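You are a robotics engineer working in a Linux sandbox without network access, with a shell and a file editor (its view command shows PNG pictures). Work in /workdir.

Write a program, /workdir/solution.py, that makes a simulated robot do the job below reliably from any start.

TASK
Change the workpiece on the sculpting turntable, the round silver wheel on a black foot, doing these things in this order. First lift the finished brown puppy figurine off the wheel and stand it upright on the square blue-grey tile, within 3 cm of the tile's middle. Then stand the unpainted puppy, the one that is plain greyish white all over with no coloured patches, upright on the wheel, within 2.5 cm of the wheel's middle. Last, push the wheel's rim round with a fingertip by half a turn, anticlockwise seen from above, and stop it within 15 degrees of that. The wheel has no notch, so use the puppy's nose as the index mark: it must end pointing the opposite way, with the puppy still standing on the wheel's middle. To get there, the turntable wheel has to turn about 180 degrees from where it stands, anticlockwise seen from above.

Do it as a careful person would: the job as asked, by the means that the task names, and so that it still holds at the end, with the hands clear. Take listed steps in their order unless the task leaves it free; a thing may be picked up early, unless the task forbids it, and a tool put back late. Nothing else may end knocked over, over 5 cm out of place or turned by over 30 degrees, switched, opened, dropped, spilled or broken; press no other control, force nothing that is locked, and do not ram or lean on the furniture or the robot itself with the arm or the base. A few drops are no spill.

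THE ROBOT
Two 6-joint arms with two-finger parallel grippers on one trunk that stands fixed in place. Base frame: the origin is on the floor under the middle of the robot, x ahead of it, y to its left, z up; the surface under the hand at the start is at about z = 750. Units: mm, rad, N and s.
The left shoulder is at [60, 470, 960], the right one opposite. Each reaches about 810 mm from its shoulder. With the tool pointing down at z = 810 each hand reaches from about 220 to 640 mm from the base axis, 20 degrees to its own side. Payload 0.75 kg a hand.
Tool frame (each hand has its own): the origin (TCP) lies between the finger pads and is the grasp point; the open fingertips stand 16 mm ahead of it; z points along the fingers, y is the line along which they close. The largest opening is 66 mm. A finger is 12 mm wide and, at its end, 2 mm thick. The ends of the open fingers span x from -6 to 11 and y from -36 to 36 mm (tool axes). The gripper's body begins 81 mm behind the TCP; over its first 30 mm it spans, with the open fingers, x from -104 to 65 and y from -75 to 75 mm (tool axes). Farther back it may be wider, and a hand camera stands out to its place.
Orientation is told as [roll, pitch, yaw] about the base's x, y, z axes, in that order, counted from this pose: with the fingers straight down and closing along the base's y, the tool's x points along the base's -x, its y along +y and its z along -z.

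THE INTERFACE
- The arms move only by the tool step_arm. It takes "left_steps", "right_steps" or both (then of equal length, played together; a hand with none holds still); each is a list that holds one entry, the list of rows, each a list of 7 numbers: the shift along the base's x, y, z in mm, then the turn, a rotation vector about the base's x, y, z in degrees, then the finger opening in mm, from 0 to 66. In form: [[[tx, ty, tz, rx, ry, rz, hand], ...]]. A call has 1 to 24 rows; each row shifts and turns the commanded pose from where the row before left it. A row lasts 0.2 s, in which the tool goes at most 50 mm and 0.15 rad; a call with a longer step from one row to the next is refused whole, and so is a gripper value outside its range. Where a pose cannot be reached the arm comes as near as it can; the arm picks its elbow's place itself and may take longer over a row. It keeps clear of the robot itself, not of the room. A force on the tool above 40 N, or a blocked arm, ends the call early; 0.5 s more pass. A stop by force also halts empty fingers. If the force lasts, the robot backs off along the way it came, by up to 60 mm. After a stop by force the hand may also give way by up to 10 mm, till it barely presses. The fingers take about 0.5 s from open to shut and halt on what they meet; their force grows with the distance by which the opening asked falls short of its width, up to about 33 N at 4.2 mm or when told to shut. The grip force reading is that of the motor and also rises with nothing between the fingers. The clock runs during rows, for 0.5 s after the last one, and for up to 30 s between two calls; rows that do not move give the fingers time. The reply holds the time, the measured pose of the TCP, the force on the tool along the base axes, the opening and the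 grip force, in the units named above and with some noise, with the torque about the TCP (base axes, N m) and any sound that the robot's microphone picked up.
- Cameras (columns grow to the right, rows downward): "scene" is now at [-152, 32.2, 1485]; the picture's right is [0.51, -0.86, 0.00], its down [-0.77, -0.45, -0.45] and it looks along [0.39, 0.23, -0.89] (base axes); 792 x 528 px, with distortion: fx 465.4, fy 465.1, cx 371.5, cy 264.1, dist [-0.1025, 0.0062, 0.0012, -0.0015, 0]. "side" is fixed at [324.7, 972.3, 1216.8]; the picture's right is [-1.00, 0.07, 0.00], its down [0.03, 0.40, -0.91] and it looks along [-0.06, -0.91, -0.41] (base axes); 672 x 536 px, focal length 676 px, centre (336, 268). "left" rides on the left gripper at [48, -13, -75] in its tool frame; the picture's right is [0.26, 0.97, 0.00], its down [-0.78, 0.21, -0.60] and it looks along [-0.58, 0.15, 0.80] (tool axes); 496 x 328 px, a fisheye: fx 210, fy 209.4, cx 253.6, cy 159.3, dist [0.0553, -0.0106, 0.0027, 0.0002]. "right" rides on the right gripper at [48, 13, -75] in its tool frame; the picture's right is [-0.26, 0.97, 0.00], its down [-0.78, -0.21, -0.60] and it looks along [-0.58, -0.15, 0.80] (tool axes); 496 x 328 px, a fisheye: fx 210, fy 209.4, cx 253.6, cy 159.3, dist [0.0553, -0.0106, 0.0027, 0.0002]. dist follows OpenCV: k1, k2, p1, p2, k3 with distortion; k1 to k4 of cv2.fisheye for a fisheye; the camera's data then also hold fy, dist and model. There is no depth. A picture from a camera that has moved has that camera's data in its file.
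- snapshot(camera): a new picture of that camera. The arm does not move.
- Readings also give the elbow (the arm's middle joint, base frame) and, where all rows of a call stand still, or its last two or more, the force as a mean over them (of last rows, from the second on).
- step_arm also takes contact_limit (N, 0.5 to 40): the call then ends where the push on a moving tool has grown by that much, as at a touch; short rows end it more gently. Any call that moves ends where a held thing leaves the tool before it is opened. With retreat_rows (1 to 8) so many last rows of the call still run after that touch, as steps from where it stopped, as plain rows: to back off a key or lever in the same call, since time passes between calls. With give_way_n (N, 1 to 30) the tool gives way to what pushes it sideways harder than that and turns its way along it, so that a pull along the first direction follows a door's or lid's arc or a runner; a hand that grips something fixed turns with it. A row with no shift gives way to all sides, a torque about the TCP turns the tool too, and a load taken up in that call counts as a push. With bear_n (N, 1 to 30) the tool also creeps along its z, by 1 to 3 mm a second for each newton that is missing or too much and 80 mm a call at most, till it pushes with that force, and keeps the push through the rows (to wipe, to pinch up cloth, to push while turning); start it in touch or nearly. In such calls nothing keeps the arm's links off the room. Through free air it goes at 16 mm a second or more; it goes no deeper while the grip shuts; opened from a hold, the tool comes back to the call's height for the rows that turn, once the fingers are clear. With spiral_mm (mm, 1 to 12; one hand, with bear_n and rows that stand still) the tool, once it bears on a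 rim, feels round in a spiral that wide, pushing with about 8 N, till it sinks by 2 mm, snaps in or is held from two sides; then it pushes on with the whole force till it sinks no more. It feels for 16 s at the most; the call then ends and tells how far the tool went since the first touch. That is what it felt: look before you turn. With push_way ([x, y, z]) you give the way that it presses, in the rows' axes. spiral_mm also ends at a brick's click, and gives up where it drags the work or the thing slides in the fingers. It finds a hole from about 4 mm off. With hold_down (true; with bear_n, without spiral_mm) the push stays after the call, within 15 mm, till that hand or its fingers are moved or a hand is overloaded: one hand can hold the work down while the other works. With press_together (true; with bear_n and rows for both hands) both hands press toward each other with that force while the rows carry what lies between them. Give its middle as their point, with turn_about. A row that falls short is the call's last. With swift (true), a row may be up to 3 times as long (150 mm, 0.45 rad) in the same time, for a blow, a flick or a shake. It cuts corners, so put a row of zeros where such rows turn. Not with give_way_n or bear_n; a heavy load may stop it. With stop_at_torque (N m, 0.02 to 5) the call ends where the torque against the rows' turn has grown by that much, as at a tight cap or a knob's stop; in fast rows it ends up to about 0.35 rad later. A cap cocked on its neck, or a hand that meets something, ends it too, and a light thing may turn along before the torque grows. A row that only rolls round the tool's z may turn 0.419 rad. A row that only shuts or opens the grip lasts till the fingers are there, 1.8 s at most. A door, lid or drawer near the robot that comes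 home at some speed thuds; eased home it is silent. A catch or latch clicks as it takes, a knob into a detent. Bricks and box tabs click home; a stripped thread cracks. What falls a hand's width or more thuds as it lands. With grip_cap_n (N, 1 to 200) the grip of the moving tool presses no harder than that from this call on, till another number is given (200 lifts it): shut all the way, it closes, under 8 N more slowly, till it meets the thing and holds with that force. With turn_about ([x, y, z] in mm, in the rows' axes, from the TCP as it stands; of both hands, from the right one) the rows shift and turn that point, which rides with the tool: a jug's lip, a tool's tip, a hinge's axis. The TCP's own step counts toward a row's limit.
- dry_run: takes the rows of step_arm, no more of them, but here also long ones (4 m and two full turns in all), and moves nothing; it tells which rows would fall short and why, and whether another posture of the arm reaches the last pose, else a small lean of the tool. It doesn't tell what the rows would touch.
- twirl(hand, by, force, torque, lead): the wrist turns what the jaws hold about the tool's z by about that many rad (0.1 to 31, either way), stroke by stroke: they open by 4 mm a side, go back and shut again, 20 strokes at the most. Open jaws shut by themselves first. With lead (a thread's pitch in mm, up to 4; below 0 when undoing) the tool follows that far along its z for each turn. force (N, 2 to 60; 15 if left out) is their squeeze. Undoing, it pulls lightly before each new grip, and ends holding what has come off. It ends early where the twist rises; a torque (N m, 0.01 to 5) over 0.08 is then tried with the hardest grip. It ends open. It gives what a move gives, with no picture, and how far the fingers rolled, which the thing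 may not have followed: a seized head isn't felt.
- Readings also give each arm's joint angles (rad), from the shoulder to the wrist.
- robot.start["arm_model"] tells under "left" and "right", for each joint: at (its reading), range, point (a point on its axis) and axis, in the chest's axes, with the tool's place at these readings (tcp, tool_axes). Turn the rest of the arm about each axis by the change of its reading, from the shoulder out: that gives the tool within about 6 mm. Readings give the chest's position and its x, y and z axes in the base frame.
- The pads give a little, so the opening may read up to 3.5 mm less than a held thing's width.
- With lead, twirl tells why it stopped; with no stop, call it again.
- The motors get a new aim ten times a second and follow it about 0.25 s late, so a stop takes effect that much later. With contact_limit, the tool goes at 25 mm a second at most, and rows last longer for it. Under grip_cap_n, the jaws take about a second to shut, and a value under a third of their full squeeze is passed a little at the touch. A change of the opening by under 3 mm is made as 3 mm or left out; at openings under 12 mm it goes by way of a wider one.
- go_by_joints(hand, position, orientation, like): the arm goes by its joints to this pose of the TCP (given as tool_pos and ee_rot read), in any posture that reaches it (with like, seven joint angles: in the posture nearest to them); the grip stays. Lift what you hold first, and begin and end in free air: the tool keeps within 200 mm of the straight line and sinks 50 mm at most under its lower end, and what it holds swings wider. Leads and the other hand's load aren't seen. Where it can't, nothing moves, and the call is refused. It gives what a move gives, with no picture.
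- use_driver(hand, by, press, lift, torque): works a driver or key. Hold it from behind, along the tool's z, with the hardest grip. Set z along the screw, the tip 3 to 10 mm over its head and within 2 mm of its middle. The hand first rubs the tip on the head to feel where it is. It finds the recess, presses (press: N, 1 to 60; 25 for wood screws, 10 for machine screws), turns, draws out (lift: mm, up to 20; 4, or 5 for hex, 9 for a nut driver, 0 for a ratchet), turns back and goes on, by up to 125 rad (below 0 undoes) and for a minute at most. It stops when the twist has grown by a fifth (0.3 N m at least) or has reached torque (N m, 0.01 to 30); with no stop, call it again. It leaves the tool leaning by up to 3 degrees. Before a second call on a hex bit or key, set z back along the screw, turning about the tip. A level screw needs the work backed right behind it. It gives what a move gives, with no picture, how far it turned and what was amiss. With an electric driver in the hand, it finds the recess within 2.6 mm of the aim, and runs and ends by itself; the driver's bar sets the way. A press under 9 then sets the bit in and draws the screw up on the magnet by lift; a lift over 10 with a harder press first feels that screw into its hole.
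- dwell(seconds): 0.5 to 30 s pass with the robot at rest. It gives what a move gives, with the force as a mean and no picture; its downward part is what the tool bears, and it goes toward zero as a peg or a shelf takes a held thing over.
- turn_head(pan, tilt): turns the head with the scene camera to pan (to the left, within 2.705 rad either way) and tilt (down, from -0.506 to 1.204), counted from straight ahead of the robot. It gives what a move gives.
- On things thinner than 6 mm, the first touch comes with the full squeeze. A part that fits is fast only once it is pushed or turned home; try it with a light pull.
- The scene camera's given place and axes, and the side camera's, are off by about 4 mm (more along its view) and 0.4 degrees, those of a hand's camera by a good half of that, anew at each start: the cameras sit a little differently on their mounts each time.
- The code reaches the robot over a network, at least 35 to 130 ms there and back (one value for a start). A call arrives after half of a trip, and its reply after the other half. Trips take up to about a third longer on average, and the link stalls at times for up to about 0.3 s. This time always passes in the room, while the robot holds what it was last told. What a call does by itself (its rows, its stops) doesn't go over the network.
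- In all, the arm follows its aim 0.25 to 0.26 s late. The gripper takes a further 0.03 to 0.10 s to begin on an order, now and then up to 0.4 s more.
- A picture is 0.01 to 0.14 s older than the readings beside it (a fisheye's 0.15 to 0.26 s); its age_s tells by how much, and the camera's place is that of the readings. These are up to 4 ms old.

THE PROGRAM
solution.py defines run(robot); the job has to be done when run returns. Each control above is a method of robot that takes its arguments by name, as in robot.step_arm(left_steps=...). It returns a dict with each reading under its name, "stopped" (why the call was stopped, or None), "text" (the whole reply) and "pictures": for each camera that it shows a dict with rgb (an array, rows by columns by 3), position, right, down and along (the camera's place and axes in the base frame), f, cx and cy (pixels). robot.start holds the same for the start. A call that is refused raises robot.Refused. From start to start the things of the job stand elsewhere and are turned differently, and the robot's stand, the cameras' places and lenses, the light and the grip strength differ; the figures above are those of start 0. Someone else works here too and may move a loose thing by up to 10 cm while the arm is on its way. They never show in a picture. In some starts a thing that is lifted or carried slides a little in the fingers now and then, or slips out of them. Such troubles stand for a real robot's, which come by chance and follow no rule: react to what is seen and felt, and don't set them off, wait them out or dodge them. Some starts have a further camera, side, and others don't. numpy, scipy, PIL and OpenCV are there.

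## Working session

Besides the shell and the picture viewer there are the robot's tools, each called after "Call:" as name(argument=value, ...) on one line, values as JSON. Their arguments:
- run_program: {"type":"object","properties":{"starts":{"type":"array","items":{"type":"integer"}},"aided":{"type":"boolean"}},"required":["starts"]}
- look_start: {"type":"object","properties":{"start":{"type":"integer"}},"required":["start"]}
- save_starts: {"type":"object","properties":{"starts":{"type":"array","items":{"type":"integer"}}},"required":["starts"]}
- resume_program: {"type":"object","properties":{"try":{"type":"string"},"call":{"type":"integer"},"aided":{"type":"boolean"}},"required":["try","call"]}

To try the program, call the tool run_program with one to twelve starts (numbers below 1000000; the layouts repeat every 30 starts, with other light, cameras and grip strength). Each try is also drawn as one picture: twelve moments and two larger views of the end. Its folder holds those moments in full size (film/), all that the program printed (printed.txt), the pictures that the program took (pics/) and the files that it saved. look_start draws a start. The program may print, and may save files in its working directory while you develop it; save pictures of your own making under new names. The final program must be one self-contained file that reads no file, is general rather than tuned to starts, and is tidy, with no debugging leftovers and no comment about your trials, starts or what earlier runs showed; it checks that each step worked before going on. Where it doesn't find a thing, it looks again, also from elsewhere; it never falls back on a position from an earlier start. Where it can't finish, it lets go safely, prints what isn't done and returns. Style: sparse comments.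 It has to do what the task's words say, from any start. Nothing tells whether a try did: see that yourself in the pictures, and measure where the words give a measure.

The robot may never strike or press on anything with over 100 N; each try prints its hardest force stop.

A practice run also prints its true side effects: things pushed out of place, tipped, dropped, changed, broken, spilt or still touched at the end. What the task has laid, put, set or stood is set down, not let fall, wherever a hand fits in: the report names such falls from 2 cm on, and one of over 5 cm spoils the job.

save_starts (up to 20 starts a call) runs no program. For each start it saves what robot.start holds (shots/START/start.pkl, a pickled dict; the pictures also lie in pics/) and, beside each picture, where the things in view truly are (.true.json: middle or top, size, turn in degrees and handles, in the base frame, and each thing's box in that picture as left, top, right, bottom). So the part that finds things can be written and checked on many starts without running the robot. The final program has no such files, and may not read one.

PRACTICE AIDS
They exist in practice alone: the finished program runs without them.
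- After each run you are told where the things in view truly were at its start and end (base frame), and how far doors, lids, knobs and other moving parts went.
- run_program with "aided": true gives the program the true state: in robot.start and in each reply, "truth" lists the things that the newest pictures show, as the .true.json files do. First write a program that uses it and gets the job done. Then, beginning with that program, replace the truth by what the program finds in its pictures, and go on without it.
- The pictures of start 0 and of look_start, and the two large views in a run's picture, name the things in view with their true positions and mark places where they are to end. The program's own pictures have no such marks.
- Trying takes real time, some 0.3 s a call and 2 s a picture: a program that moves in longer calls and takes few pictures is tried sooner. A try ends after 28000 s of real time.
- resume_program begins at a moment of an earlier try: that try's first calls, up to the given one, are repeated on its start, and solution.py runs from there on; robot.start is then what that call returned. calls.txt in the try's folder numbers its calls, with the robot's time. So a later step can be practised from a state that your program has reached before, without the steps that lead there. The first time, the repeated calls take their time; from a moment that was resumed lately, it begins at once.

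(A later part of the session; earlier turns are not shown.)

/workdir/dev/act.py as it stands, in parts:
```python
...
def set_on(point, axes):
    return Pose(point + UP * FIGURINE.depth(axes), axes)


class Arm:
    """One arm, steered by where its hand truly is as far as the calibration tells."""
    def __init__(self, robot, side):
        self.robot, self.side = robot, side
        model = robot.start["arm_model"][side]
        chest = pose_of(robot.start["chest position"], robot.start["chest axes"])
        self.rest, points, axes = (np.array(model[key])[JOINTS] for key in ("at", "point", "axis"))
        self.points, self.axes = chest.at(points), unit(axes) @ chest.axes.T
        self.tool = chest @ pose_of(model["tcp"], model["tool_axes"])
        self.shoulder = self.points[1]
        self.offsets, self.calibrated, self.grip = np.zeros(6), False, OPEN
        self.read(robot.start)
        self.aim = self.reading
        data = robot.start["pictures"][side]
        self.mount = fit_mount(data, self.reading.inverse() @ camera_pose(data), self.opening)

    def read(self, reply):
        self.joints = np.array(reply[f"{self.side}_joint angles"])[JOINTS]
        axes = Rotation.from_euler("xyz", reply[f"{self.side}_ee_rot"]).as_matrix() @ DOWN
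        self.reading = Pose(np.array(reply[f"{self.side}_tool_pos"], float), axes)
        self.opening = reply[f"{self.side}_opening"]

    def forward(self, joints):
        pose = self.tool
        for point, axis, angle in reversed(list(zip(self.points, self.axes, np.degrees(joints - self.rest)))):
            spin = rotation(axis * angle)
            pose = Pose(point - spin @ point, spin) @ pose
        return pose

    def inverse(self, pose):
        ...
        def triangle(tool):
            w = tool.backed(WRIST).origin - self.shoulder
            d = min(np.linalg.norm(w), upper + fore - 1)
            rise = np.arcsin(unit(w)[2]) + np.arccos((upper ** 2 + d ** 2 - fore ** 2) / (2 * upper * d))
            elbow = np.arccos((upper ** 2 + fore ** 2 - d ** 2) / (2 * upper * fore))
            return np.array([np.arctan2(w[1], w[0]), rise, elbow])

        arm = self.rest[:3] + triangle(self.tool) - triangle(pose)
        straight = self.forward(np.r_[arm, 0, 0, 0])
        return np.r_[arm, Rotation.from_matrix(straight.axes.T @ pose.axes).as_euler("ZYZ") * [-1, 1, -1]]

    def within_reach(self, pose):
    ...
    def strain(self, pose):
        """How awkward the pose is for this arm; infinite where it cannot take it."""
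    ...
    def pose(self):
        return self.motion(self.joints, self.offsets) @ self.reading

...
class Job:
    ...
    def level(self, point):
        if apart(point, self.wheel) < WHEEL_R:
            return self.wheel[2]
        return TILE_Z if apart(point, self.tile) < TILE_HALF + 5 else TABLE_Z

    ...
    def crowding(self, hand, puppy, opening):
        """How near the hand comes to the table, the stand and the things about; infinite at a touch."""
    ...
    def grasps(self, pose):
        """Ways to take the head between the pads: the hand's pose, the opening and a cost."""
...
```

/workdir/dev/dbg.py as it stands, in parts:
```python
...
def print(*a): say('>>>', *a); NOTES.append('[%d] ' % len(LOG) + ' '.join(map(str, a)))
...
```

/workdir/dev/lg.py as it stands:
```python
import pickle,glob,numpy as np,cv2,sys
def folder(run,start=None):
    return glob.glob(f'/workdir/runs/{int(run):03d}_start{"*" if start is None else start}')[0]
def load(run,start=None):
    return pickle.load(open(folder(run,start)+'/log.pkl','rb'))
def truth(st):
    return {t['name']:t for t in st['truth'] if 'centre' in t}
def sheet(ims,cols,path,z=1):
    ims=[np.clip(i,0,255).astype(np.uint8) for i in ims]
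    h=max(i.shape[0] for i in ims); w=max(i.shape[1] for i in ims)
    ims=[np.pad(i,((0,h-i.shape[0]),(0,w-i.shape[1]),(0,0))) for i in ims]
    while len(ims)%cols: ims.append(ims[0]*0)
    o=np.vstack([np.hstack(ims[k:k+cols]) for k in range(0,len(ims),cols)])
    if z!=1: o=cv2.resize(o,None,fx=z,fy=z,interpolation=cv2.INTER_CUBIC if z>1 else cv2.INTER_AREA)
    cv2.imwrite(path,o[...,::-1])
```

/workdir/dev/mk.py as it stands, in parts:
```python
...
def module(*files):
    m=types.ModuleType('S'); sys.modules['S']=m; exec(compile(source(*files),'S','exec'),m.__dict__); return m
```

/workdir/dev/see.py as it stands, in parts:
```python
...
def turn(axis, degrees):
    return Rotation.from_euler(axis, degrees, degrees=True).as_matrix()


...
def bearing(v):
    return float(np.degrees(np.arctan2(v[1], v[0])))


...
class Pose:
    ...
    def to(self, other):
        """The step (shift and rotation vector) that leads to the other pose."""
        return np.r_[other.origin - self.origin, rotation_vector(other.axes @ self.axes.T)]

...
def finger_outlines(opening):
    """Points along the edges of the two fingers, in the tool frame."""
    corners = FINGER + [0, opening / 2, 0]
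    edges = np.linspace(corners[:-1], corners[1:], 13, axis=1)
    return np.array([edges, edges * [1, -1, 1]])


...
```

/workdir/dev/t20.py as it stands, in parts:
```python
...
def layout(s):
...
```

Call:
run_program(starts=[11,12,13,14], aided=true)

```text
start 11: the program ran to its end; ended at 573 s after 211 calls; force stops 0; side effects: brown puppy tipped; picture: runs/013_start11/film.png
truly, at the start (base frame, mm): brown puppy figurine middle [368.0, 50.0, 817.0], turned 90.0 degrees; grey work tile middle [301.0, 342.0, 753.0], turned 43.0 degrees; unpainted puppy figurine middle [389.0, -74.0, 776.0], turned 68.0 degrees; sculpting turntable top [370.0, 50.0, 791.0], turned 90.0 degrees; turntable wheel middle [370.0, 50.0, 786.0], turned to 0.0 degrees (shut 0.0, open 360.0); sculpting turntable middle [370.0, 50.0, 765.0], turned 90.0 degrees; steel tool cup middle [470.0, 405.0, 795.0], turned 90.0 degrees; clay berry pot middle [563.0, -28.0, 775.0], turned 170.0 degrees; clay pebble pot middle [569.0, -84.0, 775.0], turned 130.0 degrees; checked drying tray middle [560.0, -40.0, 754.0], turned 90.0 degrees; clay flower pot middle [575.0, -140.0, 775.0], turned 90.0 degrees; crumpled tissue middle [582.0, 376.0, 760.0]; black saucepan middle [705.0, 179.0, 817.0], turned -36.0 degrees; white tile middle [638.0, 222.0, 755.0], turned 93.0 degrees; white clay disc middle [598.0, 433.0, 754.0]; peach clay ball middle [562.0, 510.0, 765.0]
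truly, at the end (base frame, mm): brown puppy figurine middle [306.0, 334.0, 771.0], turned -4.0 degrees; grey work tile middle [301.0, 342.0, 753.0], turned 43.0 degrees; unpainted puppy figurine middle [389.0, -74.0, 776.0], turned 68.0 degrees; sculpting turntable top [370.0, 50.0, 791.0], turned 93.0 degrees; turntable wheel middle [370.0, 50.0, 786.0], turned to 2.6 degrees (shut 0.0, open 360.0); steel tool cup middle [457.0, 402.0, 795.0], turned 92.0 degrees; crumpled tissue middle [582.0, 376.0, 760.0]; white clay disc middle [598.0, 433.0, 754.0]; peach clay ball middle [562.0, 510.0, 765.0]; small wire coil middle [564.0, 508.0, 755.0], turned 90.0 degrees; short pink modelling tool middle [644.0, 512.0, 754.0], turned 96.0 degrees; small clear box middle [575.0, 572.0, 759.0], turned 125.0 degrees; yellow clay punch middle [573.0, 578.0, 763.0], turned 90.0 degrees; orange plastic scraper middle [691.0, 368.0, 759.0], turned -167.0 degrees; orange paintbrush middle [708.0, 371.0, 755.0], turned -168.0 degrees; long-nose pliers handle middle [624.0, 593.0, 755.0], turned to -0.0 degrees (shut 0.0, open 14.0)
truly, parts that move: turntable wheel turns from 0 (shut) to 360 (open) degrees: 0 at the start, 0 to 2.6 on the way, 2.6 at the end; long-nose pliers handle turns from 0 (shut) to 14 (open) degrees: -0 at the start, -0 to -0 on the way, -0 at the end
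[175] Looking again: the brown puppy is not where it was
[184] Looking again: the brown puppy is not where it was
[193] Looking again: the brown puppy is not where it was
[202] Looking again: the brown puppy is not where it was
[211] Looking again: the brown puppy is not where it was
[211] Stopped, as too many setbacks. Not done: stand the brown puppy on the tile; stand the unpainted puppy on the wheel; push the wheel round by half a turn.

start 12: the program ran to its end; ended at 107 s after 63 calls; force stops 0; side effects: brown puppy tipped; brown puppy was dropped, not set down; brown puppy figurine was let fall 8 cm into its place; picture: runs/013_start12/film.png
truly, at the start (base frame, mm): brown puppy figurine middle [368.0, 0.0, 817.0], turned 90.0 degrees; grey work tile middle [307.0, 301.0, 753.0], turned -109.0 degrees; unpainted puppy figurine middle [359.0, -256.0, 776.0], turned -124.0 degrees; sculpting turntable top [370.0, 0.0, 791.0], turned 90.0 degrees; turntable wheel middle [370.0, 0.0, 786.0], turned to 0.0 degrees (shut 0.0, open 360.0); sculpting turntable middle [370.0, 0.0, 765.0], turned 90.0 degrees; steel tool cup middle [470.0, 355.0, 795.0], turned 90.0 degrees; clay berry pot middle [563.0, -78.0, 775.0], turned 170.0 degrees; black saucepan middle [705.0, 129.0, 817.0], turned -36.0 degrees; crumpled tissue middle [582.0, 326.0, 760.0]; white tile middle [638.0, 172.0, 755.0], turned 93.0 degrees; checked drying tray middle [560.0, -90.0, 754.0], turned 90.0 degrees; clay pebble pot middle [569.0, -134.0, 775.0], turned 130.0 degrees; clay flower pot middle [575.0, -190.0, 775.0], turned 90.0 degrees; white clay disc middle [598.0, 383.0, 754.0]
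truly, at the end (base frame, mm): brown puppy figurine middle [228.0, 253.0, 765.0], turned -164.0 degrees; grey work tile middle [307.0, 301.0, 753.0], turned -109.0 degrees; unpainted puppy figurine middle [359.0, -256.0, 776.0], turned -124.0 degrees; sculpting turntable top [370.0, 0.0, 791.0], turned 90.0 degrees; turntable wheel middle [370.0, 0.0, 786.0], turned to -0.1 degrees (shut 0.0, open 360.0); steel tool cup middle [470.0, 355.0, 795.0], turned 90.0 degrees; sculpting turntable middle [370.0, 0.0, 765.0], turned 90.0 degrees; crumpled tissue middle [582.0, 326.0, 760.0]; yellow paint dish middle [645.0, -360.0, 756.0], turned 90.0 degrees; clay flower pot middle [575.0, -190.0, 775.0], turned 90.0 degrees; peach clay ball middle [562.0, 460.0, 765.0]; pink paint dish middle [645.0, -285.0, 756.0], turned 90.0 degrees; white clay disc middle [598.0, 383.0, 754.0]; small wire coil middle [564.0, 458.0, 755.0], turned 90.0 degrees; clay pebble pot middle [569.0, -134.0, 775.0], turned 130.0 degrees; patterned mug middle [470.0, 613.0, 797.0], turned 150.0 degrees
truly, parts that move: turntable wheel turns from 0 (shut) to 360 (open) degrees: 0 at the start, -0.1 to 0 on the way, -0.1 at the end; long-nose pliers handle turns from 0 (shut) to 14 (open) degrees: -0 at the start, -0 to -0 on the way, -0 at the end
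[48] Looking again: dropped
[63] Stopped, as no hand can take the brown puppy from where it is. Not done: stand the brown puppy on the tile; stand the unpainted puppy on the wheel; push the wheel round by half a turn.

start 13: the program ran to its end; ended at 476 s after 144 calls; force stops 16, the hardest at 47 N; side effects: none; picture: runs/013_start13/film.png
truly, at the start (base frame, mm): brown puppy figurine middle [368.0, -100.0, 817.0], turned 90.0 degrees; grey work tile middle [256.0, 58.0, 753.0], turned 101.0 degrees; unpainted puppy figurine middle [413.0, -302.0, 776.0], turned 8.0 degrees; sculpting turntable top [370.0, -100.0, 791.0], turned 90.0 degrees; turntable wheel middle [370.0, -100.0, 786.0], turned to 0.0 degrees (shut 0.0, open 360.0); sculpting turntable middle [370.0, -100.0, 765.0], turned 90.0 degrees; clay flower pot middle [575.0, -290.0, 775.0], turned 90.0 degrees; steel tool cup middle [470.0, 255.0, 795.0], turned 90.0 degrees; clay pebble pot middle [569.0, -234.0, 775.0], turned 130.0 degrees; pink paint dish middle [645.0, -385.0, 756.0], turned 90.0 degrees; yellow paint dish middle [645.0, -460.0, 756.0], turned 90.0 degrees; clay berry pot middle [563.0, -178.0, 775.0], turned 170.0 degrees; checked drying tray middle [560.0, -190.0, 754.0], turned 90.0 degrees; black saucepan middle [705.0, 29.0, 817.0], turned -36.0 degrees; white tile middle [638.0, 72.0, 755.0], turned 93.0 degrees; crumpled tissue middle [582.0, 226.0, 760.0]
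truly, at the end (base frame, mm): brown puppy figurine middle [368.0, -100.0, 817.0], turned 90.0 degrees; grey work tile middle [256.0, 58.0, 753.0], turned 101.0 degrees; unpainted puppy figurine middle [413.0, -302.0, 776.0], turned 8.0 degrees; sculpting turntable top [370.0, -100.0, 791.0], turned 90.0 degrees; turntable wheel middle [370.0, -100.0, 786.0], turned to 0.0 degrees (shut 0.0, open 360.0); patterned mug middle [470.0, 513.0, 797.0], turned 150.0 degrees; sponge middle [740.0, -575.0, 766.0]; steel tool cup middle [470.0, 255.0, 795.0], turned 90.0 degrees; yellow paint dish middle [645.0, -460.0, 756.0], turned 90.0 degrees; peach clay ball middle [562.0, 360.0, 765.0]; yellow clay punch middle [573.0, 428.0, 763.0], turned 90.0 degrees; red clay punch middle [578.0, 416.0, 763.0], turned 90.0 degrees; small clear box middle [575.0, 422.0, 759.0], turned 125.0 degrees; small wire coil middle [564.0, 358.0, 755.0], turned 90.0 degrees; clear clay press plate middle [468.0, 675.0, 767.0], turned 98.0 degrees; sealed white clay pack middle [582.0, 569.0, 757.0]
truly, parts that move: turntable wheel turns from 0 (shut) to 360 (open) degrees: 0 at the start, 0 to 0 on the way, 0 at the end; long-nose pliers handle turns from 0 (shut) to 14 (open) degrees: -0 at the start, -0 to -0 on the way, -0 at the end
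[108] Looking again: stopped in row 20 (right hand): the force on the tool passed its limit at 43 N (the readings are from after the stop); the commanded pose is now the measured one
[117] Looking again: stopped in row 20 (right hand): the force on the tool passed its limit at 45 N (the readings are from after the stop); the commanded pose is now the measured one
[126] Looking again: stopped in row 20 (right hand): the force on the tool passed its limit at 44 N (the readings are from after the stop); the commanded pose is now the measured one
[135] Looking again: stopped in row 20 (right hand): the force on the tool passed its limit at 43 N (the readings are from after the stop); the commanded pose is now the measured one
[144] Looking again: stopped in row 20 (right hand): the force on the tool passed its limit at 44 N (the readings are from after the stop); the commanded pose is now the measured one
[144] Stopped, as too many setbacks. Not done: stand the brown puppy on the tile; stand the unpainted puppy on the wheel; push the wheel round by half a turn.

start 14: the program ran to its end; ended at 919 s after 318 calls; force stops 2, the hardest at 40 N; side effects: blank puppy tipped; blank puppy is still touched; picture: runs/013_start14/film.png
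truly, at the start (base frame, mm): brown puppy figurine middle [368.0, 50.0, 817.0], turned 90.0 degrees; grey work tile middle [268.0, 280.0, 753.0], turned -74.0 degrees; unpainted puppy figurine middle [393.0, -214.0, 776.0], turned -65.0 degrees; sculpting turntable top [370.0, 50.0, 791.0], turned 90.0 degrees; turntable wheel middle [370.0, 50.0, 786.0], turned to 0.0 degrees (shut 0.0, open 360.0); steel tool cup middle [470.0, 405.0, 795.0], turned 90.0 degrees; sculpting turntable middle [370.0, 50.0, 765.0], turned 90.0 degrees; crumpled tissue middle [582.0, 376.0, 760.0]; black saucepan middle [705.0, 179.0, 817.0], turned -36.0 degrees; white tile middle [638.0, 222.0, 755.0], turned 93.0 degrees; clay berry pot middle [563.0, -28.0, 775.0], turned 170.0 degrees; clay pebble pot middle [569.0, -84.0, 775.0], turned 130.0 degrees; checked drying tray middle [560.0, -40.0, 754.0], turned 90.0 degrees; clay flower pot middle [575.0, -140.0, 775.0], turned 90.0 degrees; white clay disc middle [598.0, 433.0, 754.0]; peach clay ball middle [562.0, 510.0, 765.0]
truly, at the end (base frame, mm): brown puppy figurine middle [270.0, 280.0, 782.0], turned 151.0 degrees; grey work tile middle [268.0, 280.0, 753.0], turned -74.0 degrees; unpainted puppy figurine middle [144.0, -116.0, 848.0], turned -92.0 degrees; sculpting turntable top [370.0, 50.0, 791.0], turned 91.0 degrees; turntable wheel middle [370.0, 50.0, 786.0], turned to 1.4 degrees (shut 0.0, open 360.0); clay flower pot middle [575.0, -140.0, 775.0], turned 90.0 degrees; pink paint dish middle [645.0, -235.0, 756.0], turned 90.0 degrees; clay pebble pot middle [569.0, -84.0, 775.0], turned 130.0 degrees; yellow paint dish middle [645.0, -310.0, 756.0], turned 90.0 degrees; dried clay plaque middle [750.0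, -210.0, 754.0], turned 94.0 degrees; checked drying tray middle [560.0, -40.0, 754.0], turned 90.0 degrees; clay berry pot middle [563.0, -28.0, 775.0], turned 170.0 degrees; pink cloud mould middle [738.0, -22.0, 762.0], turned 90.0 degrees; steel tool cup middle [470.0, 405.0, 795.0], turned 90.0 degrees; sponge middle [740.0, -425.0, 766.0]; peach clay ball middle [562.0, 510.0, 765.0]
truly, parts that move: turntable wheel turns from 0 (shut) to 360 (open) degrees: 0 at the start, -1.9 to 1.4 on the way, 1.4 at the end; long-nose pliers handle turns from 0 (shut) to 14 (open) degrees: -0 at the start, -0 to -0 on the way, -0 at the end; spray button slides from 0 (shut) to 4 (open) mm: -0 at the start, -0 to -0 on the way, -0 at the end; round-nose pliers handle turns from 0 (shut) to 17 (open) degrees: -0 at the start, -0 to -0 on the way, -0 at the end
[235] Looking again: a pose was out of reach
[247] Looking again: the unpainted puppy is not where it was
[258] Looking again: the unpainted puppy is not where it was
[276] Looking again: the unpainted puppy is not where it was
[295] Looking again: the unpainted puppy is not where it was
[318] Stopped, as no hand can take the unpainted puppy from where it is. Not done: stand the unpainted puppy on the wheel; push the wheel round by half a turn.
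```

```bash
cd /workdir/dev; head -12 ../runs/013_start13/debug.txt | cut -c1-200; python - <<'E'
import lg,numpy as np
np.set_printoptions(precision=1,suppress=True,linewidth=220)
st,L=lg.load(13,13)
for i,(n,_,k,r) in enumerate(L[:14]):
    if 'right_steps' in k: print(i+1,len(k['right_steps'][0]),np.sum(k['right_steps'][0],0)[:6],r['right_tool_pos'],np.degrees(r['right_ee_rot']),np.degrees(r['right_joint angles']),r['right_contact_force'],r['right_elbow'],r['stopped'])
print(st['arm_model']['right']['range'])
E
ls ../runs/013_start13/film | head -20
```

```text
[4] survey m 0.85..0.85(30) cpu 5 wheel err [ -1.  -12.5   0. ] tile err [ -2. -14.   0.] spin 0.0 turned 0.0 
      b true [368.0, -100.0, 817.0] tilt 0 err [  0.3 -10.8  -0.4] dh -0.5 mytilt 0.0 
      u true [413.0, -302.0, 776.0] tilt 0 err [  0.2 -10.2  -0.4] dh 1.7 mytilt 0.0
[4] plan right [ 367.7 -113.9  827.2] yaw -90 lean 5 54 cost 4 
[9]    STOP stopped in row 20 (right hand): the force on the tool passed its limit at 46 N (the readings are from after the stop); the commanded pose is now the measured one
[9]   ! take_up Setback stopped in row 20 (right hand): the force on the tool passed its limit at 46 N (the readings are from after the stop); the commanded pose is now the measured one
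[9]   ! pick Setback stopped in row 20 (right hand): the force on the tool passed its limit at 46 N (the readings are from after the stop); the commanded pose is now the measured one
[9] >>> Looking again: stopped in row 20 (right hand): the force on the tool passed its limit at 46 N (the readings are from after the stop); the commanded pose is now the measured one
[13] survey m 0.85..0.86(20) cpu 8 wheel err [ -1.  -12.5   0. ] tile err [ -2. -14.   0.] spin 0.0 turned 0.0 
      b true [368.0, -100.0, 817.0] tilt 0 err [  0.3 -10.8  -0.4] dh -0.3 mytilt 0.0 
      u true [413.0, -302.0, 776.0] tilt 0 err [  0.2 -10.2  -0.4] dh 2.2 mytilt 0.0
[13] plan right [ 367.7 -113.9  827.2] yaw -90 lean 5 54 cost 4 
2 9 [-105.9  -20.8  -30.2    0.1   -0.5   -0.1] [332.8, -431.1, 993.6] [0.  0.7 0.3] [  8.1 -13.7   0.  117.6   0.1  76.9   7.7] [13.3, 2.4, 2.9] [47.1, -471.9, 1266.0] None
5 21 [ 194.4 -268.8  -55.7    6.7  -22.7   41.7] [524.2, -697.4, 937.1] [  1.1 -20.6  43.8] [-33.8  31.4   0.   70.4  20.9  75.7 -82.7] [-14.2, 10.6, -1.9] [231.9, -584.9, 1185.2] None
6 24 [-143.8  445.1   -6.2   -0.9   -0.3    4. ] [376.8, -260.1, 929.6] [ -0.1 -19.3  48. ] [ 30.6  -1.3   0.  119.8   8.1  43.3 -22.5] [-7.5, -5.0, -1.2] [104.9, -443.2, 1261.1] None
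7 8 [-36.  111.3  -1.5  -0.2  -0.1   1. ] [343.8, -148.5, 929.0] [ -0.8 -19.7  49.3] [ 48.8   6.5   0.  110.1  -0.9  43.7   0.1] [-7.2, -10.9, -2.5] [120.9, -400.0, 1250.9] None
9 22 [ 207.6 -644.4  -33.9    1.7   -3.5  -35.9] [551.9, -725.2, 911.8] [  1.9 -22.6  23.6] [-34.5  35.8   0.   68.2  21.9  66.9 -65.6] [11.9, -7.8, -0.4] [243.9, -596.9, 1169.0] stopped in row 20 (right hand): the force on the tool passed its limit at 46 N (the readings are from after the stop); the commanded pose is now the measured one
10 24 [-135.5  592.9   33.9   -7.5    4.4    6.7] [412.8, -131.6, 943.0] [ -4.7 -13.7  32.8] [47.  20.1  0.  86.4 -8.9 61.8 18.1] [11.7, 15.6, 1.3] [167.9, -353.9, 1221.1] None
11 13 [ -82.6 -298.3   45.5   -4.5   14.6  -29.6] [334.7, -433.2, 1000.4] [-2.5  0.9  3.4] [  9.4 -13.4   0.  116.   -2.5  78.6   6.4] [12.2, 2.9, 1.2] [49.2, -472.0, 1266.1] None
14 21 [ 193.5 -266.3  -61.1    9.1  -20.6   42.1] [523.3, -696.0, 937.7] [ -0.4 -18.8  46.8] [-33.   30.8   0.   70.8  19.1  75.3 -84.2] [-15.6, 12.6, -3.0] [232.1, -582.1, 1187.1] None
[[-3.05433, 3.05433], [-1.81514, 1.22173], [0.0, 0.0], [0.03491, 3.10669], [-3.05433, 3.05433], [-1.8326, 2.19911], [-3.05433, 3.05433]]
00_0s.png
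01_24s.png
02_60s.png
03_83s.png
04_107s.png
05_155s.png
06_189s.png
07_247s.png
08_292s.png
09_357s.png
10_451s.png
11_476s.png
```

```bash
cd /workdir/runs; for s in 11 12; do echo == $s; grep -A45 DROP 013_start$s/debug.txt | grep -v "^      u\|  ! " | cut -c1-230 | head -36; done
```

```text
== 11
[38] DROP brown puppy at [346.5 135.4 863.6] {'name': 'brown puppy figurine', 'centre': [305.0, 154.0, 765.0], 'size': [46.0, 30.0, 51.0], 'yaw': 83.0, 'tilt': 89, 'foot_top_z': [747.0, 783.0]}
[38] >>> Looking again: dropped
[46] LIES {'name': 'brown puppy figurine', 'centre': [305.0, 154.0, 765.0], 'size': [46.0, 30.0, 51.0], 'yaw': 83.0, 'tilt': 89, 'foot_top_z': [747.0, 783.0]}
[52] cheat m 0.28..0.81(20) true [305.0, 154.0, 765.0] tilt 89 err [0.2 2.9 0.3] dh 81.5 mytilt 89.0
[52] plan left [296.9 157.7 769.3] yaw -5 lean 0 66 cost 102 RELAY
[56] refit b m 0.77 true [305.0, 154.0, 765.0] tilt 89 err [-0.9  3.7  0.4] dh 86.5 mytilt 89.4
[56] plan left [295.8 158.4 769.3] yaw -5 lean 0 66 cost 99 RELAY
[58] refit b m 0.76 true [305.0, 154.0, 765.0] tilt 89 err [-0.7  3.6  0.3] dh 76.9 mytilt 88.1
[60] refit b m 0.72 true [305.0, 154.0, 765.0] tilt 89 err [-0.8  4.3  0.2] dh 78.0 mytilt 88.6
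[62] picked head [ 2.5 -0.9  2.7] open 42.1 true [305.0, 156.0, 765.0] tilt 89 err [-0.8  2.3  0.2] dh 79.0 mytilt 88.6 spin 2.6
[65] hold b m 0.80 open 41.9 chg [-0.5  1.1  1.   0.4  0.2  0.9] head [1.9 0.3 3.6] true [312.0, 147.0, 864.0] tilt 91 err [-0.2  2.8 -0.4] dh 94.7 mytilt 90.4
[68] hold b m 0.82 open 41.9 chg [-0.  -0.  -0.4  0.7 -1.   0.4] head [1.9 0.4 3.4] true [305.0, 341.0, 858.0] tilt 91 err [-2.6  2.6  1.2] dh 95.9 mytilt 90.6
[68] goal True wheel err [1.5 3.4 0. ] tile err [-1.  2.  0.] spin 2.6 turned 0.0
[71] hold b m 0.81 open 41.9 chg [-0.  -0.   0.2 -0.   0.7  0.1] head [1.9 0.3 3.5] true [302.0, 338.0, 793.0] tilt 90 err [-2.1  2.8 -0. ] dh 78.6 mytilt 88.6
[81] touch [1.7 0.6] z [11.6  9.6  7.2  4.8  2.6  1.8 -0.2 -0.4 -0.8 -0.9] Fz [ 6.   9.2 10.  15.9 20.4] spin 2.6
[86] set true [306.0, 334.0, 771.0] tilt 85 err [-6.2  7.6  0.4] dh 83.5 mytilt 89.4 spin 2.6
[90] survey m 0.19..0.70(50) cpu 30 wheel err [2. 7. 0.] tile err [1. 4. 0.] spin 2.6 turned 0.0 
      b true [306.0, 334.0, 771.0] tilt 85 err [204.5 131.1   3.4] dh 70.1 mytilt 104.7 
[90] plan left [513.6 472.9 773.4] yaw -115 lean 55 55 cost 217 
[94] refit b m 0.08 true [306.0, 334.0, 771.0] tilt 85 err [206.  128.7   3.8] dh 85.1 mytilt 109.2
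[94] >>> Looking again: the brown puppy is not where it was
[100] survey m 0.23..0.70(50) cpu 43 wheel err [2. 7. 0.] tile err [1. 4. 0.] spin 2.6 turned 0.0 
      b true [306.0, 334.0, 771.0] tilt 85 err [207.9 130.2   3.3] dh -85.4 mytilt 100.6 
[100] plan left [514.5 478.4 771.3] yaw 89 lean 0 55 cost 77 RELAY
[103] refit b m 0.22 true [306.0, 334.0, 771.0] tilt 85 err [208.2 131.3   1.6] dh -83.7 mytilt 86.6
[103] >>> Looking again: the brown puppy is not where it was
[108] survey m 0.24..0.70(50) cpu 58 wheel err [2. 7. 0.] tile err [1. 4. 0.] spin 2.6 turned 0.0 
      b true [306.0, 334.0, 771.0] tilt 85 err [208.3 130.3   2.8] dh -84.8 mytilt 97.0 
[108] plan left [514.6 478.5 771.5] yaw 90 lean 0 55 cost 72 RELAY
[112] refit b m 0.22 true [306.0, 334.0, 771.0] tilt 85 err [208.6 132.1   1.4] dh -82.6 mytilt 85.6
[112] >>> Looking again: the brown puppy is not where it was
[117] survey m 0.23..0.76(50) cpu 73 wheel err [2. 7. 0.] tile err [1. 4. 0.] spin 2.6 turned 0.0 
      b true [306.0, 334.0, 771.0] tilt 85 err [244.  109.3   0.1] dh 90.7 mytilt 79.8 
[117] plan left [548.4 429.2 772. ] yaw -94 lean 0 55 cost 44 RELAY
[120] refit b m 0.14 true [306.0, 334.0, 771.0] tilt 85 err [246.  111.6   1.5] dh 93.3 mytilt 90.2
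== 12
[48] DROP brown puppy at [340.5 157.5 862.9] {'name': 'brown puppy figurine', 'centre': [228.0, 253.0, 765.0], 'size': [46.0, 30.0, 51.0], 'yaw': -164.0, 'tilt': 87, 'foot_top_z': [739.0, 790.0]}
[48] >>> Looking again: dropped
[56] LIES {'name': 'brown puppy figurine', 'centre': [228.0, 253.0, 765.0], 'size': [46.0, 30.0, 51.0], 'yaw': -164.0, 'tilt': 87, 'foot_top_z': [739.0, 790.0]}
[63] cheat m 0.23..0.71(20) true [228.0, 253.0, 765.0] tilt 87 err [ 2.1 -0.3  0.1] dh -82.3 mytilt 86.9
[63] >>> Stopped, as no hand can take the brown puppy from where it is. Not done: stand the brown puppy on the tile; stand the unpainted puppy on the wheel; push the wheel round by half a turn.
[63] cpu 14
```

```bash
cd /workdir/dev; cat > t21.py <<'E'
import lg,mk,numpy as np
S=mk.module('see.py','act.py')
np.set_printoptions(precision=2,suppress=True,linewidth=220)
class R: pass
for s in (13,11):
  r=R(); r.start=lg.load(13,s)[0]
  for side in ('left','right'):
    a=S.Arm(r,side); rng=np.random.default_rng(0); E=[]
    if s==13:
        st=a.forward(np.r_[a.rest[:3],0,0,0]); print(side,a.rest,a.axes[:3].ravel())
    for k in range(200):
        q=rng.uniform([-1.2,-.5,.8,-2,.3,-2.7],[1.2,1,2.2,2,2,2.7]); p=a.forward(q); q2=a.inverse(p)
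        E.append(np.r_[np.degrees(q2-q),np.linalg.norm(p.to(a.forward(q2)))])
    print(side,np.abs(E).max(0))
E
python t21.py; grep -n "def inverse(self, pose)" -A22 act_v1.py
```

```text
left [0.97 0.6  0.87 0.   1.68 0.97] [ 0.    0.   -1.    0.83  0.57  0.    0.83  0.57  0.  ]
left [0.31 0.1  0.17 0.32 0.13 0.33 0.61]
right [ 0.16  0.09  1.59 -0.    1.48  0.15] [ 0.    0.    1.   -0.16  0.99  0.   -0.16  0.99  0.  ]
right [ 154.01    0.07    0.2   282.52  113.32  329.05 1096.87]
left [0.14 0.05 0.13 0.27 0.1  0.26 0.55]
right [ 247.08    0.08    0.2   285.78  128.    326.61 1244.42]
59:    def inverse(self, pose):
60-        upper, fore = np.linalg.norm(self.points[[2, 4]] - self.points[[1, 2]], axis=1)
61-
62-        def triangle(tool):
63-            w = tool.backed(WRIST).origin - self.shoulder
64-            d = min(np.linalg.norm(w), upper + fore - 1)
65-            rise = np.arcsin(unit(w)[2]) + np.arccos((upper ** 2 + d ** 2 - fore ** 2) / (2 * upper * d))
66-            return np.array([np.arctan2(w[1], w[0]), rise, np.arccos((upper ** 2 + fore ** 2 - d ** 2) / (2 * upper * fore))])
67-
68-        arm = self.rest[:3] + triangle(self.tool) - triangle(pose)
69-        straight = self.forward(np.r_[arm, 0, 0, 0])
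70-        return np.r_[arm, Rotation.from_matrix(straight.axes.T @ pose.axes).as_euler("ZYZ") * [-1, 1, -1]]
71-
72-    def stretch(self, pose):
73-        return np.linalg.norm(pose.backed(WRIST).origin - self.shoulder)
74-
75-    def within_reach(self, pose):
76-        """The pose drawn in toward the shoulder as far as needed."""
77-        w = pose.backed(WRIST).origin - self.shoulder
78-        excess = np.hypot(w[0], w[1]) - np.sqrt(REACH ** 2 - w[2] ** 2)
79-        return pose.shifted(-max(excess, 0) * direction(bearing(w)))
80-
81-    def outward(self, point):
```

```bash
cd /workdir/dev; python - <<'E'
s=open('act.py').read()
s=s.replace('''            return np.array([np.arctan2(w[1], w[0]), rise, elbow])

        arm = self.rest[:3] + triangle(self.tool) - triangle(pose)
        straight = self.forward(np.r_[arm, 0, 0, 0])
        return np.r_[arm, Rotation.from_matrix(straight.axes.T @ pose.axes).as_euler("ZYZ") * [-1, 1, -1]]
''','''            return np.array([self.mirror * np.arctan2(w[1], w[0]), -rise, -elbow])

        arm = self.rest[:3] + triangle(pose) - triangle(self.tool)
        wrist = Rotation.from_matrix(self.forward(np.r_[arm, 0, 0, 0]).axes.T @ pose.axes).as_euler("ZYZ")
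        return np.r_[arm, wrist * [self.mirror, 1, self.mirror]]
''')
s=s.replace("        self.shoulder = self.points[1]\n","        self.shoulder, self.mirror = self.points[1], np.sign(self.axes[0, 2])\n")
open('act.py','w').write(s)
E
python t21.py; python t20.py | tail -22; cd ../runs; grep -v "^      \|  ! " 013_start14/debug.txt | grep -A30 DROP | cut -c1-200 | sed 's/.name.: .* figurine., //; s/.size.: .46.0, 30.0, 51.0.,//' | head -64
```

```text
left [0.97 0.6  0.87 0.   1.68 0.97] [ 0.    0.   -1.    0.83  0.57  0.    0.83  0.57  0.  ]
left [0.31 0.1  0.17 0.32 0.13 0.33 0.61]
right [ 0.16  0.09  1.59 -0.    1.48  0.15] [ 0.    0.    1.   -0.16  0.99  0.   -0.16  0.99  0.  ]
right [0.23 0.07 0.2  0.31 0.1  0.31 0.66]
left [0.14 0.05 0.13 0.27 0.1  0.26 0.55]
right [0.39 0.08 0.2  0.35 0.16 0.31 0.77]
0 l 5 | R131 R123 R105 r 3 | 45 115 45 0.2s
1 l 7 | 34 R49 R43 r 5 | R52 102 124 1.8s
2 l 4 | 38 R111 53 r 1 | 66 45 42 0.2s
3 l 2 | R93 R41 R53 r 11 | 73 36 106 1.9s
4 l 2 | 42 117 R62 r 4 | 46 45 103 2.3s
5 l 4 | X(295,21,w103,h28) X(329,45,w103,h-20) R108 r 4 | 80 85 40 0.2s
6 l 4 | 47 R60 R49 r 4 | R60 R67 R58 2.2s
7 l 4 | 66 99 R65 r 4 | R64 90 100 2.1s
8 l 4 | R44 R105 R95 r 4 | 38 70 33 0.2s
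9 l 7 | 48 84 R104 r 3 | 39 42 74 1.9s
10 l 5 | R107 R39 R45 r 4 | 60 72 89 2.0s
11 l 5 | 46 R63 R62 r 2 | 40 70 75 2.1s
12 l 5 | R43 R46 49 r 3 | R125 45 69 0.1s
13 r 2 | 93 R99 29 r 2 | 69 69 38 0.2s
14 l 5 | R44 R44 R121 r 5 | 104 35 76 2.3s
15 l 1 | R123 R61 R104 r 6 | 100 41 103 2.3s
16 l 2 | R121 R108 41 r 12 | R124 48 70 0.2s
17 l 1 | 39 R117 R94 r 2 | 32 103 R159 2.4s
18 l 2 | R66 101 103 r 25 | 35 56 77 1.9s
19 l 3 | 56 74 86 r 2 | 102 R125 75 2.3s
[ 68. 102. 118.] 0.016666666666666666
[46] DROP brown puppy at [342.8  96.9 862.5] {'centre': [349.0, 106.0, 817.0],  'yaw': 106.0, 'tilt': 0, 'foot_top_z': [791.0, 842.0]}
[46] >>> Looking again: dropped
[54] LIES {'centre': [349.0, 106.0, 817.0],  'yaw': 106.0, 'tilt': 0, 'foot_top_z': [791.0, 842.0]}
[60] cheat m 0.89..0.89(10) true [349.0, 106.0, 817.0] tilt 0 err [-1.6 -0.9 -0.4] dh -0.4 mytilt 0.0
[60] plan left [347.7 102.  826.9] yaw -74 lean 0 54 cost 4 
[63] refit b m 0.87 true [349.0, 106.0, 817.0] tilt 0 err [-1.5 -0.7 -0.4] dh -1.6 mytilt 0.0
[63] plan left [347.7 102.2 826.9] yaw -75 lean 0 54 cost 1 
[66] refit b m 0.87 true [349.0, 106.0, 817.0] tilt 0 err [-1.3 -1.  -0.4] dh -1.5 mytilt 0.0
[68] refit b m 0.83 true [349.0, 106.0, 817.0] tilt 0 err [-1.4 -1.3 -0.4] dh -0.6 mytilt 0.0
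[69] picked head [ 2.9  1.1 -2.4] open 24.3 true [347.0, 105.0, 817.0] tilt 2 err [ 0.6 -0.3 -0.4] dh -4.6 mytilt 0.0 spin 1.1
[72] hold b m 0.88 open 24.3 chg [-1.1 -0.9 -2.9  2.7 -0.7 -3.5] head [ 1.9  0.7 -5.3] true [351.0, 102.0, 862.0] tilt 2 err [-1.8 -0.6  0.3] dh -1.1 mytilt 2.9
[76] hold b m 0.94 open 24.3 chg [ 0.   0.2  0.  -0.6  0.2 -0.1] head [ 1.9  0.8 -5.3] true [263.0, 282.0, 857.0] tilt 1 err [-2.1 -0.  -0.8] dh -0.7 mytilt 0.6
[76] goal True wheel err [-1.5 -1.5  0. ] tile err [ 0. -2.  0.] spin 1.4 turned 0.0
[78] hold b m 0.93 open 24.3 chg [ 0.2 -0.  -0.3 -0.1  0.  -0. ] head [ 2.1  0.7 -5.7] true [270.0, 278.0, 806.0] tilt 1 err [-2.2 -1.   0.2] dh -0.8 mytilt 0.3
[88] touch [-0.9 -2.9] z [12.  10.4  8.2  6.5  5.   1.9  0.1 -0.3 -0.4 -0.8] Fz [ 4.9  5.3  9.3 14.3 18.2] spin 1.4
[93] set true [270.0, 280.0, 782.0] tilt 0 err [-2.  -2.  -0.4] dh -1.0 mytilt 0.0 spin 1.4
[97] survey m 0.88..0.88(20) cpu 14 wheel err [-5.5  4.   0. ] tile err [-8.  2.  0.] spin 1.4 turned 0.0 
[97] plan right [ 387.3 -209.4  786.7] yaw 114 lean 15 54 cost 4 
[122] cal right 7 [ 0.3 -0.6  0.7  1.6 -1.3  1.6] [ 46.8  13.2 -71.7] miss 1.3 wheel err [-3.7  5.8  0. ] tile err [-8.  2.  0.] spin 1.4 turned 0.0
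[127] refit u m 0.77 true [393.0, -214.0, 776.0] tilt 0 err [-1.3  5.3 -0.4] dh 0.0 mytilt 0.0
[127] plan right [ 390.8 -205.6  786.7] yaw 115 lean 15 54 cost 1 
[130] refit u m 0.72 true [393.0, -214.0, 776.0] tilt 0 err [-1.3  4.9 -0.4] dh -0.4 mytilt 0.0
[133] refit u m 0.77 true [393.0, -214.0, 776.0] tilt 0 err [-1.8  4.9 -0.4] dh -0.5 mytilt 0.0
[134] picked head [ 3.7 -0.1 -1.4] open 25.0 true [391.0, -215.0, 776.0] tilt 0 err [ 0.2  5.9 -0.4] dh -0.5 mytilt 0.0 spin 1.4
[137] hold u m 0.57 open 25.0 chg [-1.6  0.1 -1.8  1.2 -1.6 -1.7] head [ 2.4  0.3 -3.3] true [402.0, -206.0, 862.0] tilt 3 err [-2.5  5.7 -0.7] dh 0.8 mytilt 4.4
[141] DROP unpainted puppy at [ 80.6 -20.  878.6] {'centre': [85.0, -24.0, 859.0],  'yaw': -75.0, 'tilt': 0, 'foot_top_z': [833.0, 884.0]
[145]    STOP stopped in row 18 (right hand): the force on the tool passed its limit at 40 N (the readings are from after the stop) (hand on the robot's body); the commanded pose is now the measured o
[147] >>> Looking again: dropped
[157] LIES {'centre': [138.0, -112.0, 848.0],  'yaw': -112.0, 'tilt': 92, 'foot_top_z': [832.0, 864.0]}
[167] cheat  true [138.0, -112.0, 848.0] tilt 92 err [253.2 -97.1 -72.4] dh 46.5 mytilt 0.0
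[167] plan right [ 390.3 -206.   786.7] yaw 114 lean 15 54 cost 4 
[171] refit u m 0.09 true [144.0, -116.0, 848.0] tilt 92 err [247.2 -93.  -72.4] dh 26.4 mytilt 0.0
[171] watch u m 0.34..0.51(20) true [144.0, -116.0, 848.0] tilt 92 err [330.7 -16.7 -81.9] dh 171.9 mytilt 83.6
[171] plan right [ 473.8 -118.3  768.4] yaw 92 lean -5 65 cost 82 
[176] refit u m 0.22 true [144.0, -116.0, 848.0] tilt 92 err [329.8 -17.8 -80. ] dh -177.0 mytilt 86.6
[176] watch u m 0.26..0.50(20) true [144.0, -116.0, 848.0] tilt 92 err [ 436.6 -100.6  -78.5] dh 55.5 mytilt 110.3
[176] plan right [ 580.5 -224.9  770.7] yaw 88 lean 10 66 cost 152 RELAY
[183] refit u m 0.22 true [144.0, -116.0, 848.0] tilt 92 err [ 435.5 -102.   -78.9] dh 115.0 mytilt 108.8
[183] >>> Looking again: the unpainted puppy is not where it was
[190] survey m 0.33..0.85(88) cpu 71 wheel err [-5.5  4.   0. ] tile err [-8.  2.  0.] spin 1.4 turned 0.0 
[190] plan left [582.7 257.7 768.3] yaw 70 lean -10 63 cost 126 
[197] refit u m 0.17 true [144.0, -116.0, 848.0] tilt 92 err [433.  361.1 -77.5] dh -8.7 mytilt 95.0
[197] watch u m 0.29..0.54(20) true [144.0, -116.0, 848.0] tilt 92 err [481.1 415.2 -73.8] dh 12.8 mytilt 103.5
[197] plan left [627.5 285.3 771. ] yaw -82 lean 10 57 cost 111 RELAY
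[202]    STOP stopped in row 3 (left hand): the force on the tool passed its limit at 40 N (the readings are from after the stop); the commanded pose is now the measured one
[202] >>> Looking again: stopped in row 3 (left hand): the force on the tool passed its limit at 40 N (the readings are from after the stop); the commanded pose is now the measured one
[206] survey m 0.86..0.87(30) cpu 86 wheel err [-5.5  4.   0. ] tile err [-8.  2.  0.] spin 1.4 turned 0.0 
[206] plan left [586.7 264.7 770.1] yaw 58 lean 5 63 cost 126 RELAY
[211] refit u m 0.10 true [144.0, -116.0, 848.0] tilt 92 err [438.7 370.3 -76.8] dh -14.6 mytilt 99.6
[211] watch u m 0.18..0.80(10) true [144.0, -116.0, 848.0] tilt 92 err [394.8 400.  -72.4] dh 170.0 mytilt 0.0
[211] plan left [537.6 281.  786.7] yaw -101 lean 15 54 cost 3 
[220] refit u m 0.03 true [143.0, -116.0, 848.0] tilt 92 err [396.  399.7 -72.4] dh 170.9 mytilt 0.0
[220] >>> Looking again: the unpainted puppy is not where it was
[225] survey m 0.27..0.84(85) cpu 120 wheel err [-5.5  4.   0. ] tile err [-8.  2.  0.] spin 1.4 turned 0.0 
[225] plan right [ 453.  -152.8  774.8] yaw 171 lean -25 66 cost 40 
[231] refit u m 0.17 true [144.0, -116.0, 848.0] tilt 92 err [322.4 -38.3 -74.8] dh -172.3 mytilt 64.7
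```

```bash
cd /workdir/dev; cat > t22.py <<'E'
from t20 import *
def show(s,p,roll,h,puppy=S.BROWN):
    j=layout(s); p=np.r_[p,0.]; p[2]=j.level(p); pose=j.puppies[puppy]=S.set_on(p,S.turn('zyz',[roll,88,h]))
    print(s,p,roll,h,'wheel',j.wheel)
    for arm in j.arms[:1]:
        for hand,op,c in j.grasps(pose):
            lean=S.bearing(-hand.axes[2,[2,0]])
            if round(lean)%15==0: print('%d:%.0f/%.0f(%.0f)'%(round(lean),j.crowding(hand,puppy,op),arm.strain(hand),hand.origin[2]-p[2]),end=' ')
        print()
for roll in (0,90):
  for h in (0,90,180): show(12,(228,253),roll,h)
show(12,(300,150),0,0)
show(5,(295,21),90,28)
print(S.finger_outlines(66)[0][:,[0,-1]])
E
python t22.py
```

```text
12 [228. 253. 750.] 0 0 wheel [370.   0. 791.]
-45:inf/0(15) -30:13/0(16) -15:14/0(17) 0:23/3(19) 15:inf/9(21) 30:inf/11(22) 45:inf/inf(22) -45:inf/4(15) -30:inf/5(16) -15:inf/9(17) 0:23/7(19) 15:13/6(21) 30:13/7(22) 45:13/inf(22) 
12 [228. 253. 750.] 0 90 wheel [370.   0. 791.]
-45:inf/6(15) -30:inf/8(16) -15:inf/inf(17) 0:inf/8(19) 15:inf/7(21) 30:inf/inf(22) 45:inf/inf(22) -45:inf/0(15) -30:inf/0(16) -15:inf/0(17) 0:inf/3(19) 15:inf/inf(21) 30:inf/15(22) 45:inf/inf(22) 
12 [228. 253. 750.] 0 180 wheel [370.   0. 791.]
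-45:inf/4(15) -30:inf/5(16) -15:inf/8(17) 0:27/7(19) 15:13/6(21) 30:13/7(22) 45:13/inf(22) -45:inf/0(15) -30:13/0(16) -15:14/0(17) 0:23/3(19) 15:inf/9(21) 30:inf/10(22) 45:inf/inf(22) 
12 [228. 253. 750.] 90 0 wheel [370.   0. 791.]
-45:29/0(20) -30:3/0(20) -15:4/0(21) 0:13/3(22) 15:inf/9(23) 30:inf/11(23) 45:inf/inf(24) -45:inf/4(20) -30:inf/5(20) -15:inf/8(21) 0:13/7(22) 15:9/6(23) 30:9/7(23) 45:6/inf(24) 
12 [228. 253. 750.] 90 90 wheel [370.   0. 791.]
-45:inf/6(20) -30:inf/8(20) -15:inf/inf(21) 0:inf/8(22) 15:inf/7(23) 30:inf/inf(23) 45:inf/inf(24) -45:inf/0(20) -30:inf/0(20) -15:inf/0(21) 0:inf/3(22) 15:inf/inf(23) 30:inf/15(23) 45:inf/inf(24) 
12 [228. 253. 750.] 90 180 wheel [370.   0. 791.]
-45:inf/4(20) -30:inf/5(20) -15:inf/8(21) 0:24/7(22) 15:9/6(23) 30:9/7(23) 45:6/inf(24) -45:29/0(20) -30:3/0(20) -15:4/0(21) 0:13/3(22) 15:inf/9(23) 30:inf/10(23) 45:inf/inf(24) 
12 [300. 150. 750.] 0 0 wheel [370.   0. 791.]
-45:inf/1(15) -30:92/0(16) -15:40/0(17) 0:13/1(19) 15:13/3(21) 30:34/6(22) 45:inf/9(22) -45:inf/4(15) -30:inf/4(16) -15:inf/4(17) 0:23/5(19) 15:13/6(21) 30:19/6(22) 45:55/7(22) 
5 [295.  21. 750.] 90 28 wheel [370. -50. 791.]
-45:inf/2(20) -30:inf/2(20) -15:inf/2(21) 0:inf/2(22) 15:inf/3(23) 30:inf/4(23) 45:inf/5(24) -45:inf/2(20) -30:inf/2(20) -15:inf/2(21) 0:inf/2(22) 15:inf/3(23) 30:inf/4(23) 45:inf/5(24) 
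[[[-23.  38. -50.]
  [  0.  32.  14.]]

 [[  0.  32.  14.]
  [ 10.  33.  15.]]

 [[ 10.  33.  15.]
  [ 21.  62. -45.]]]
```

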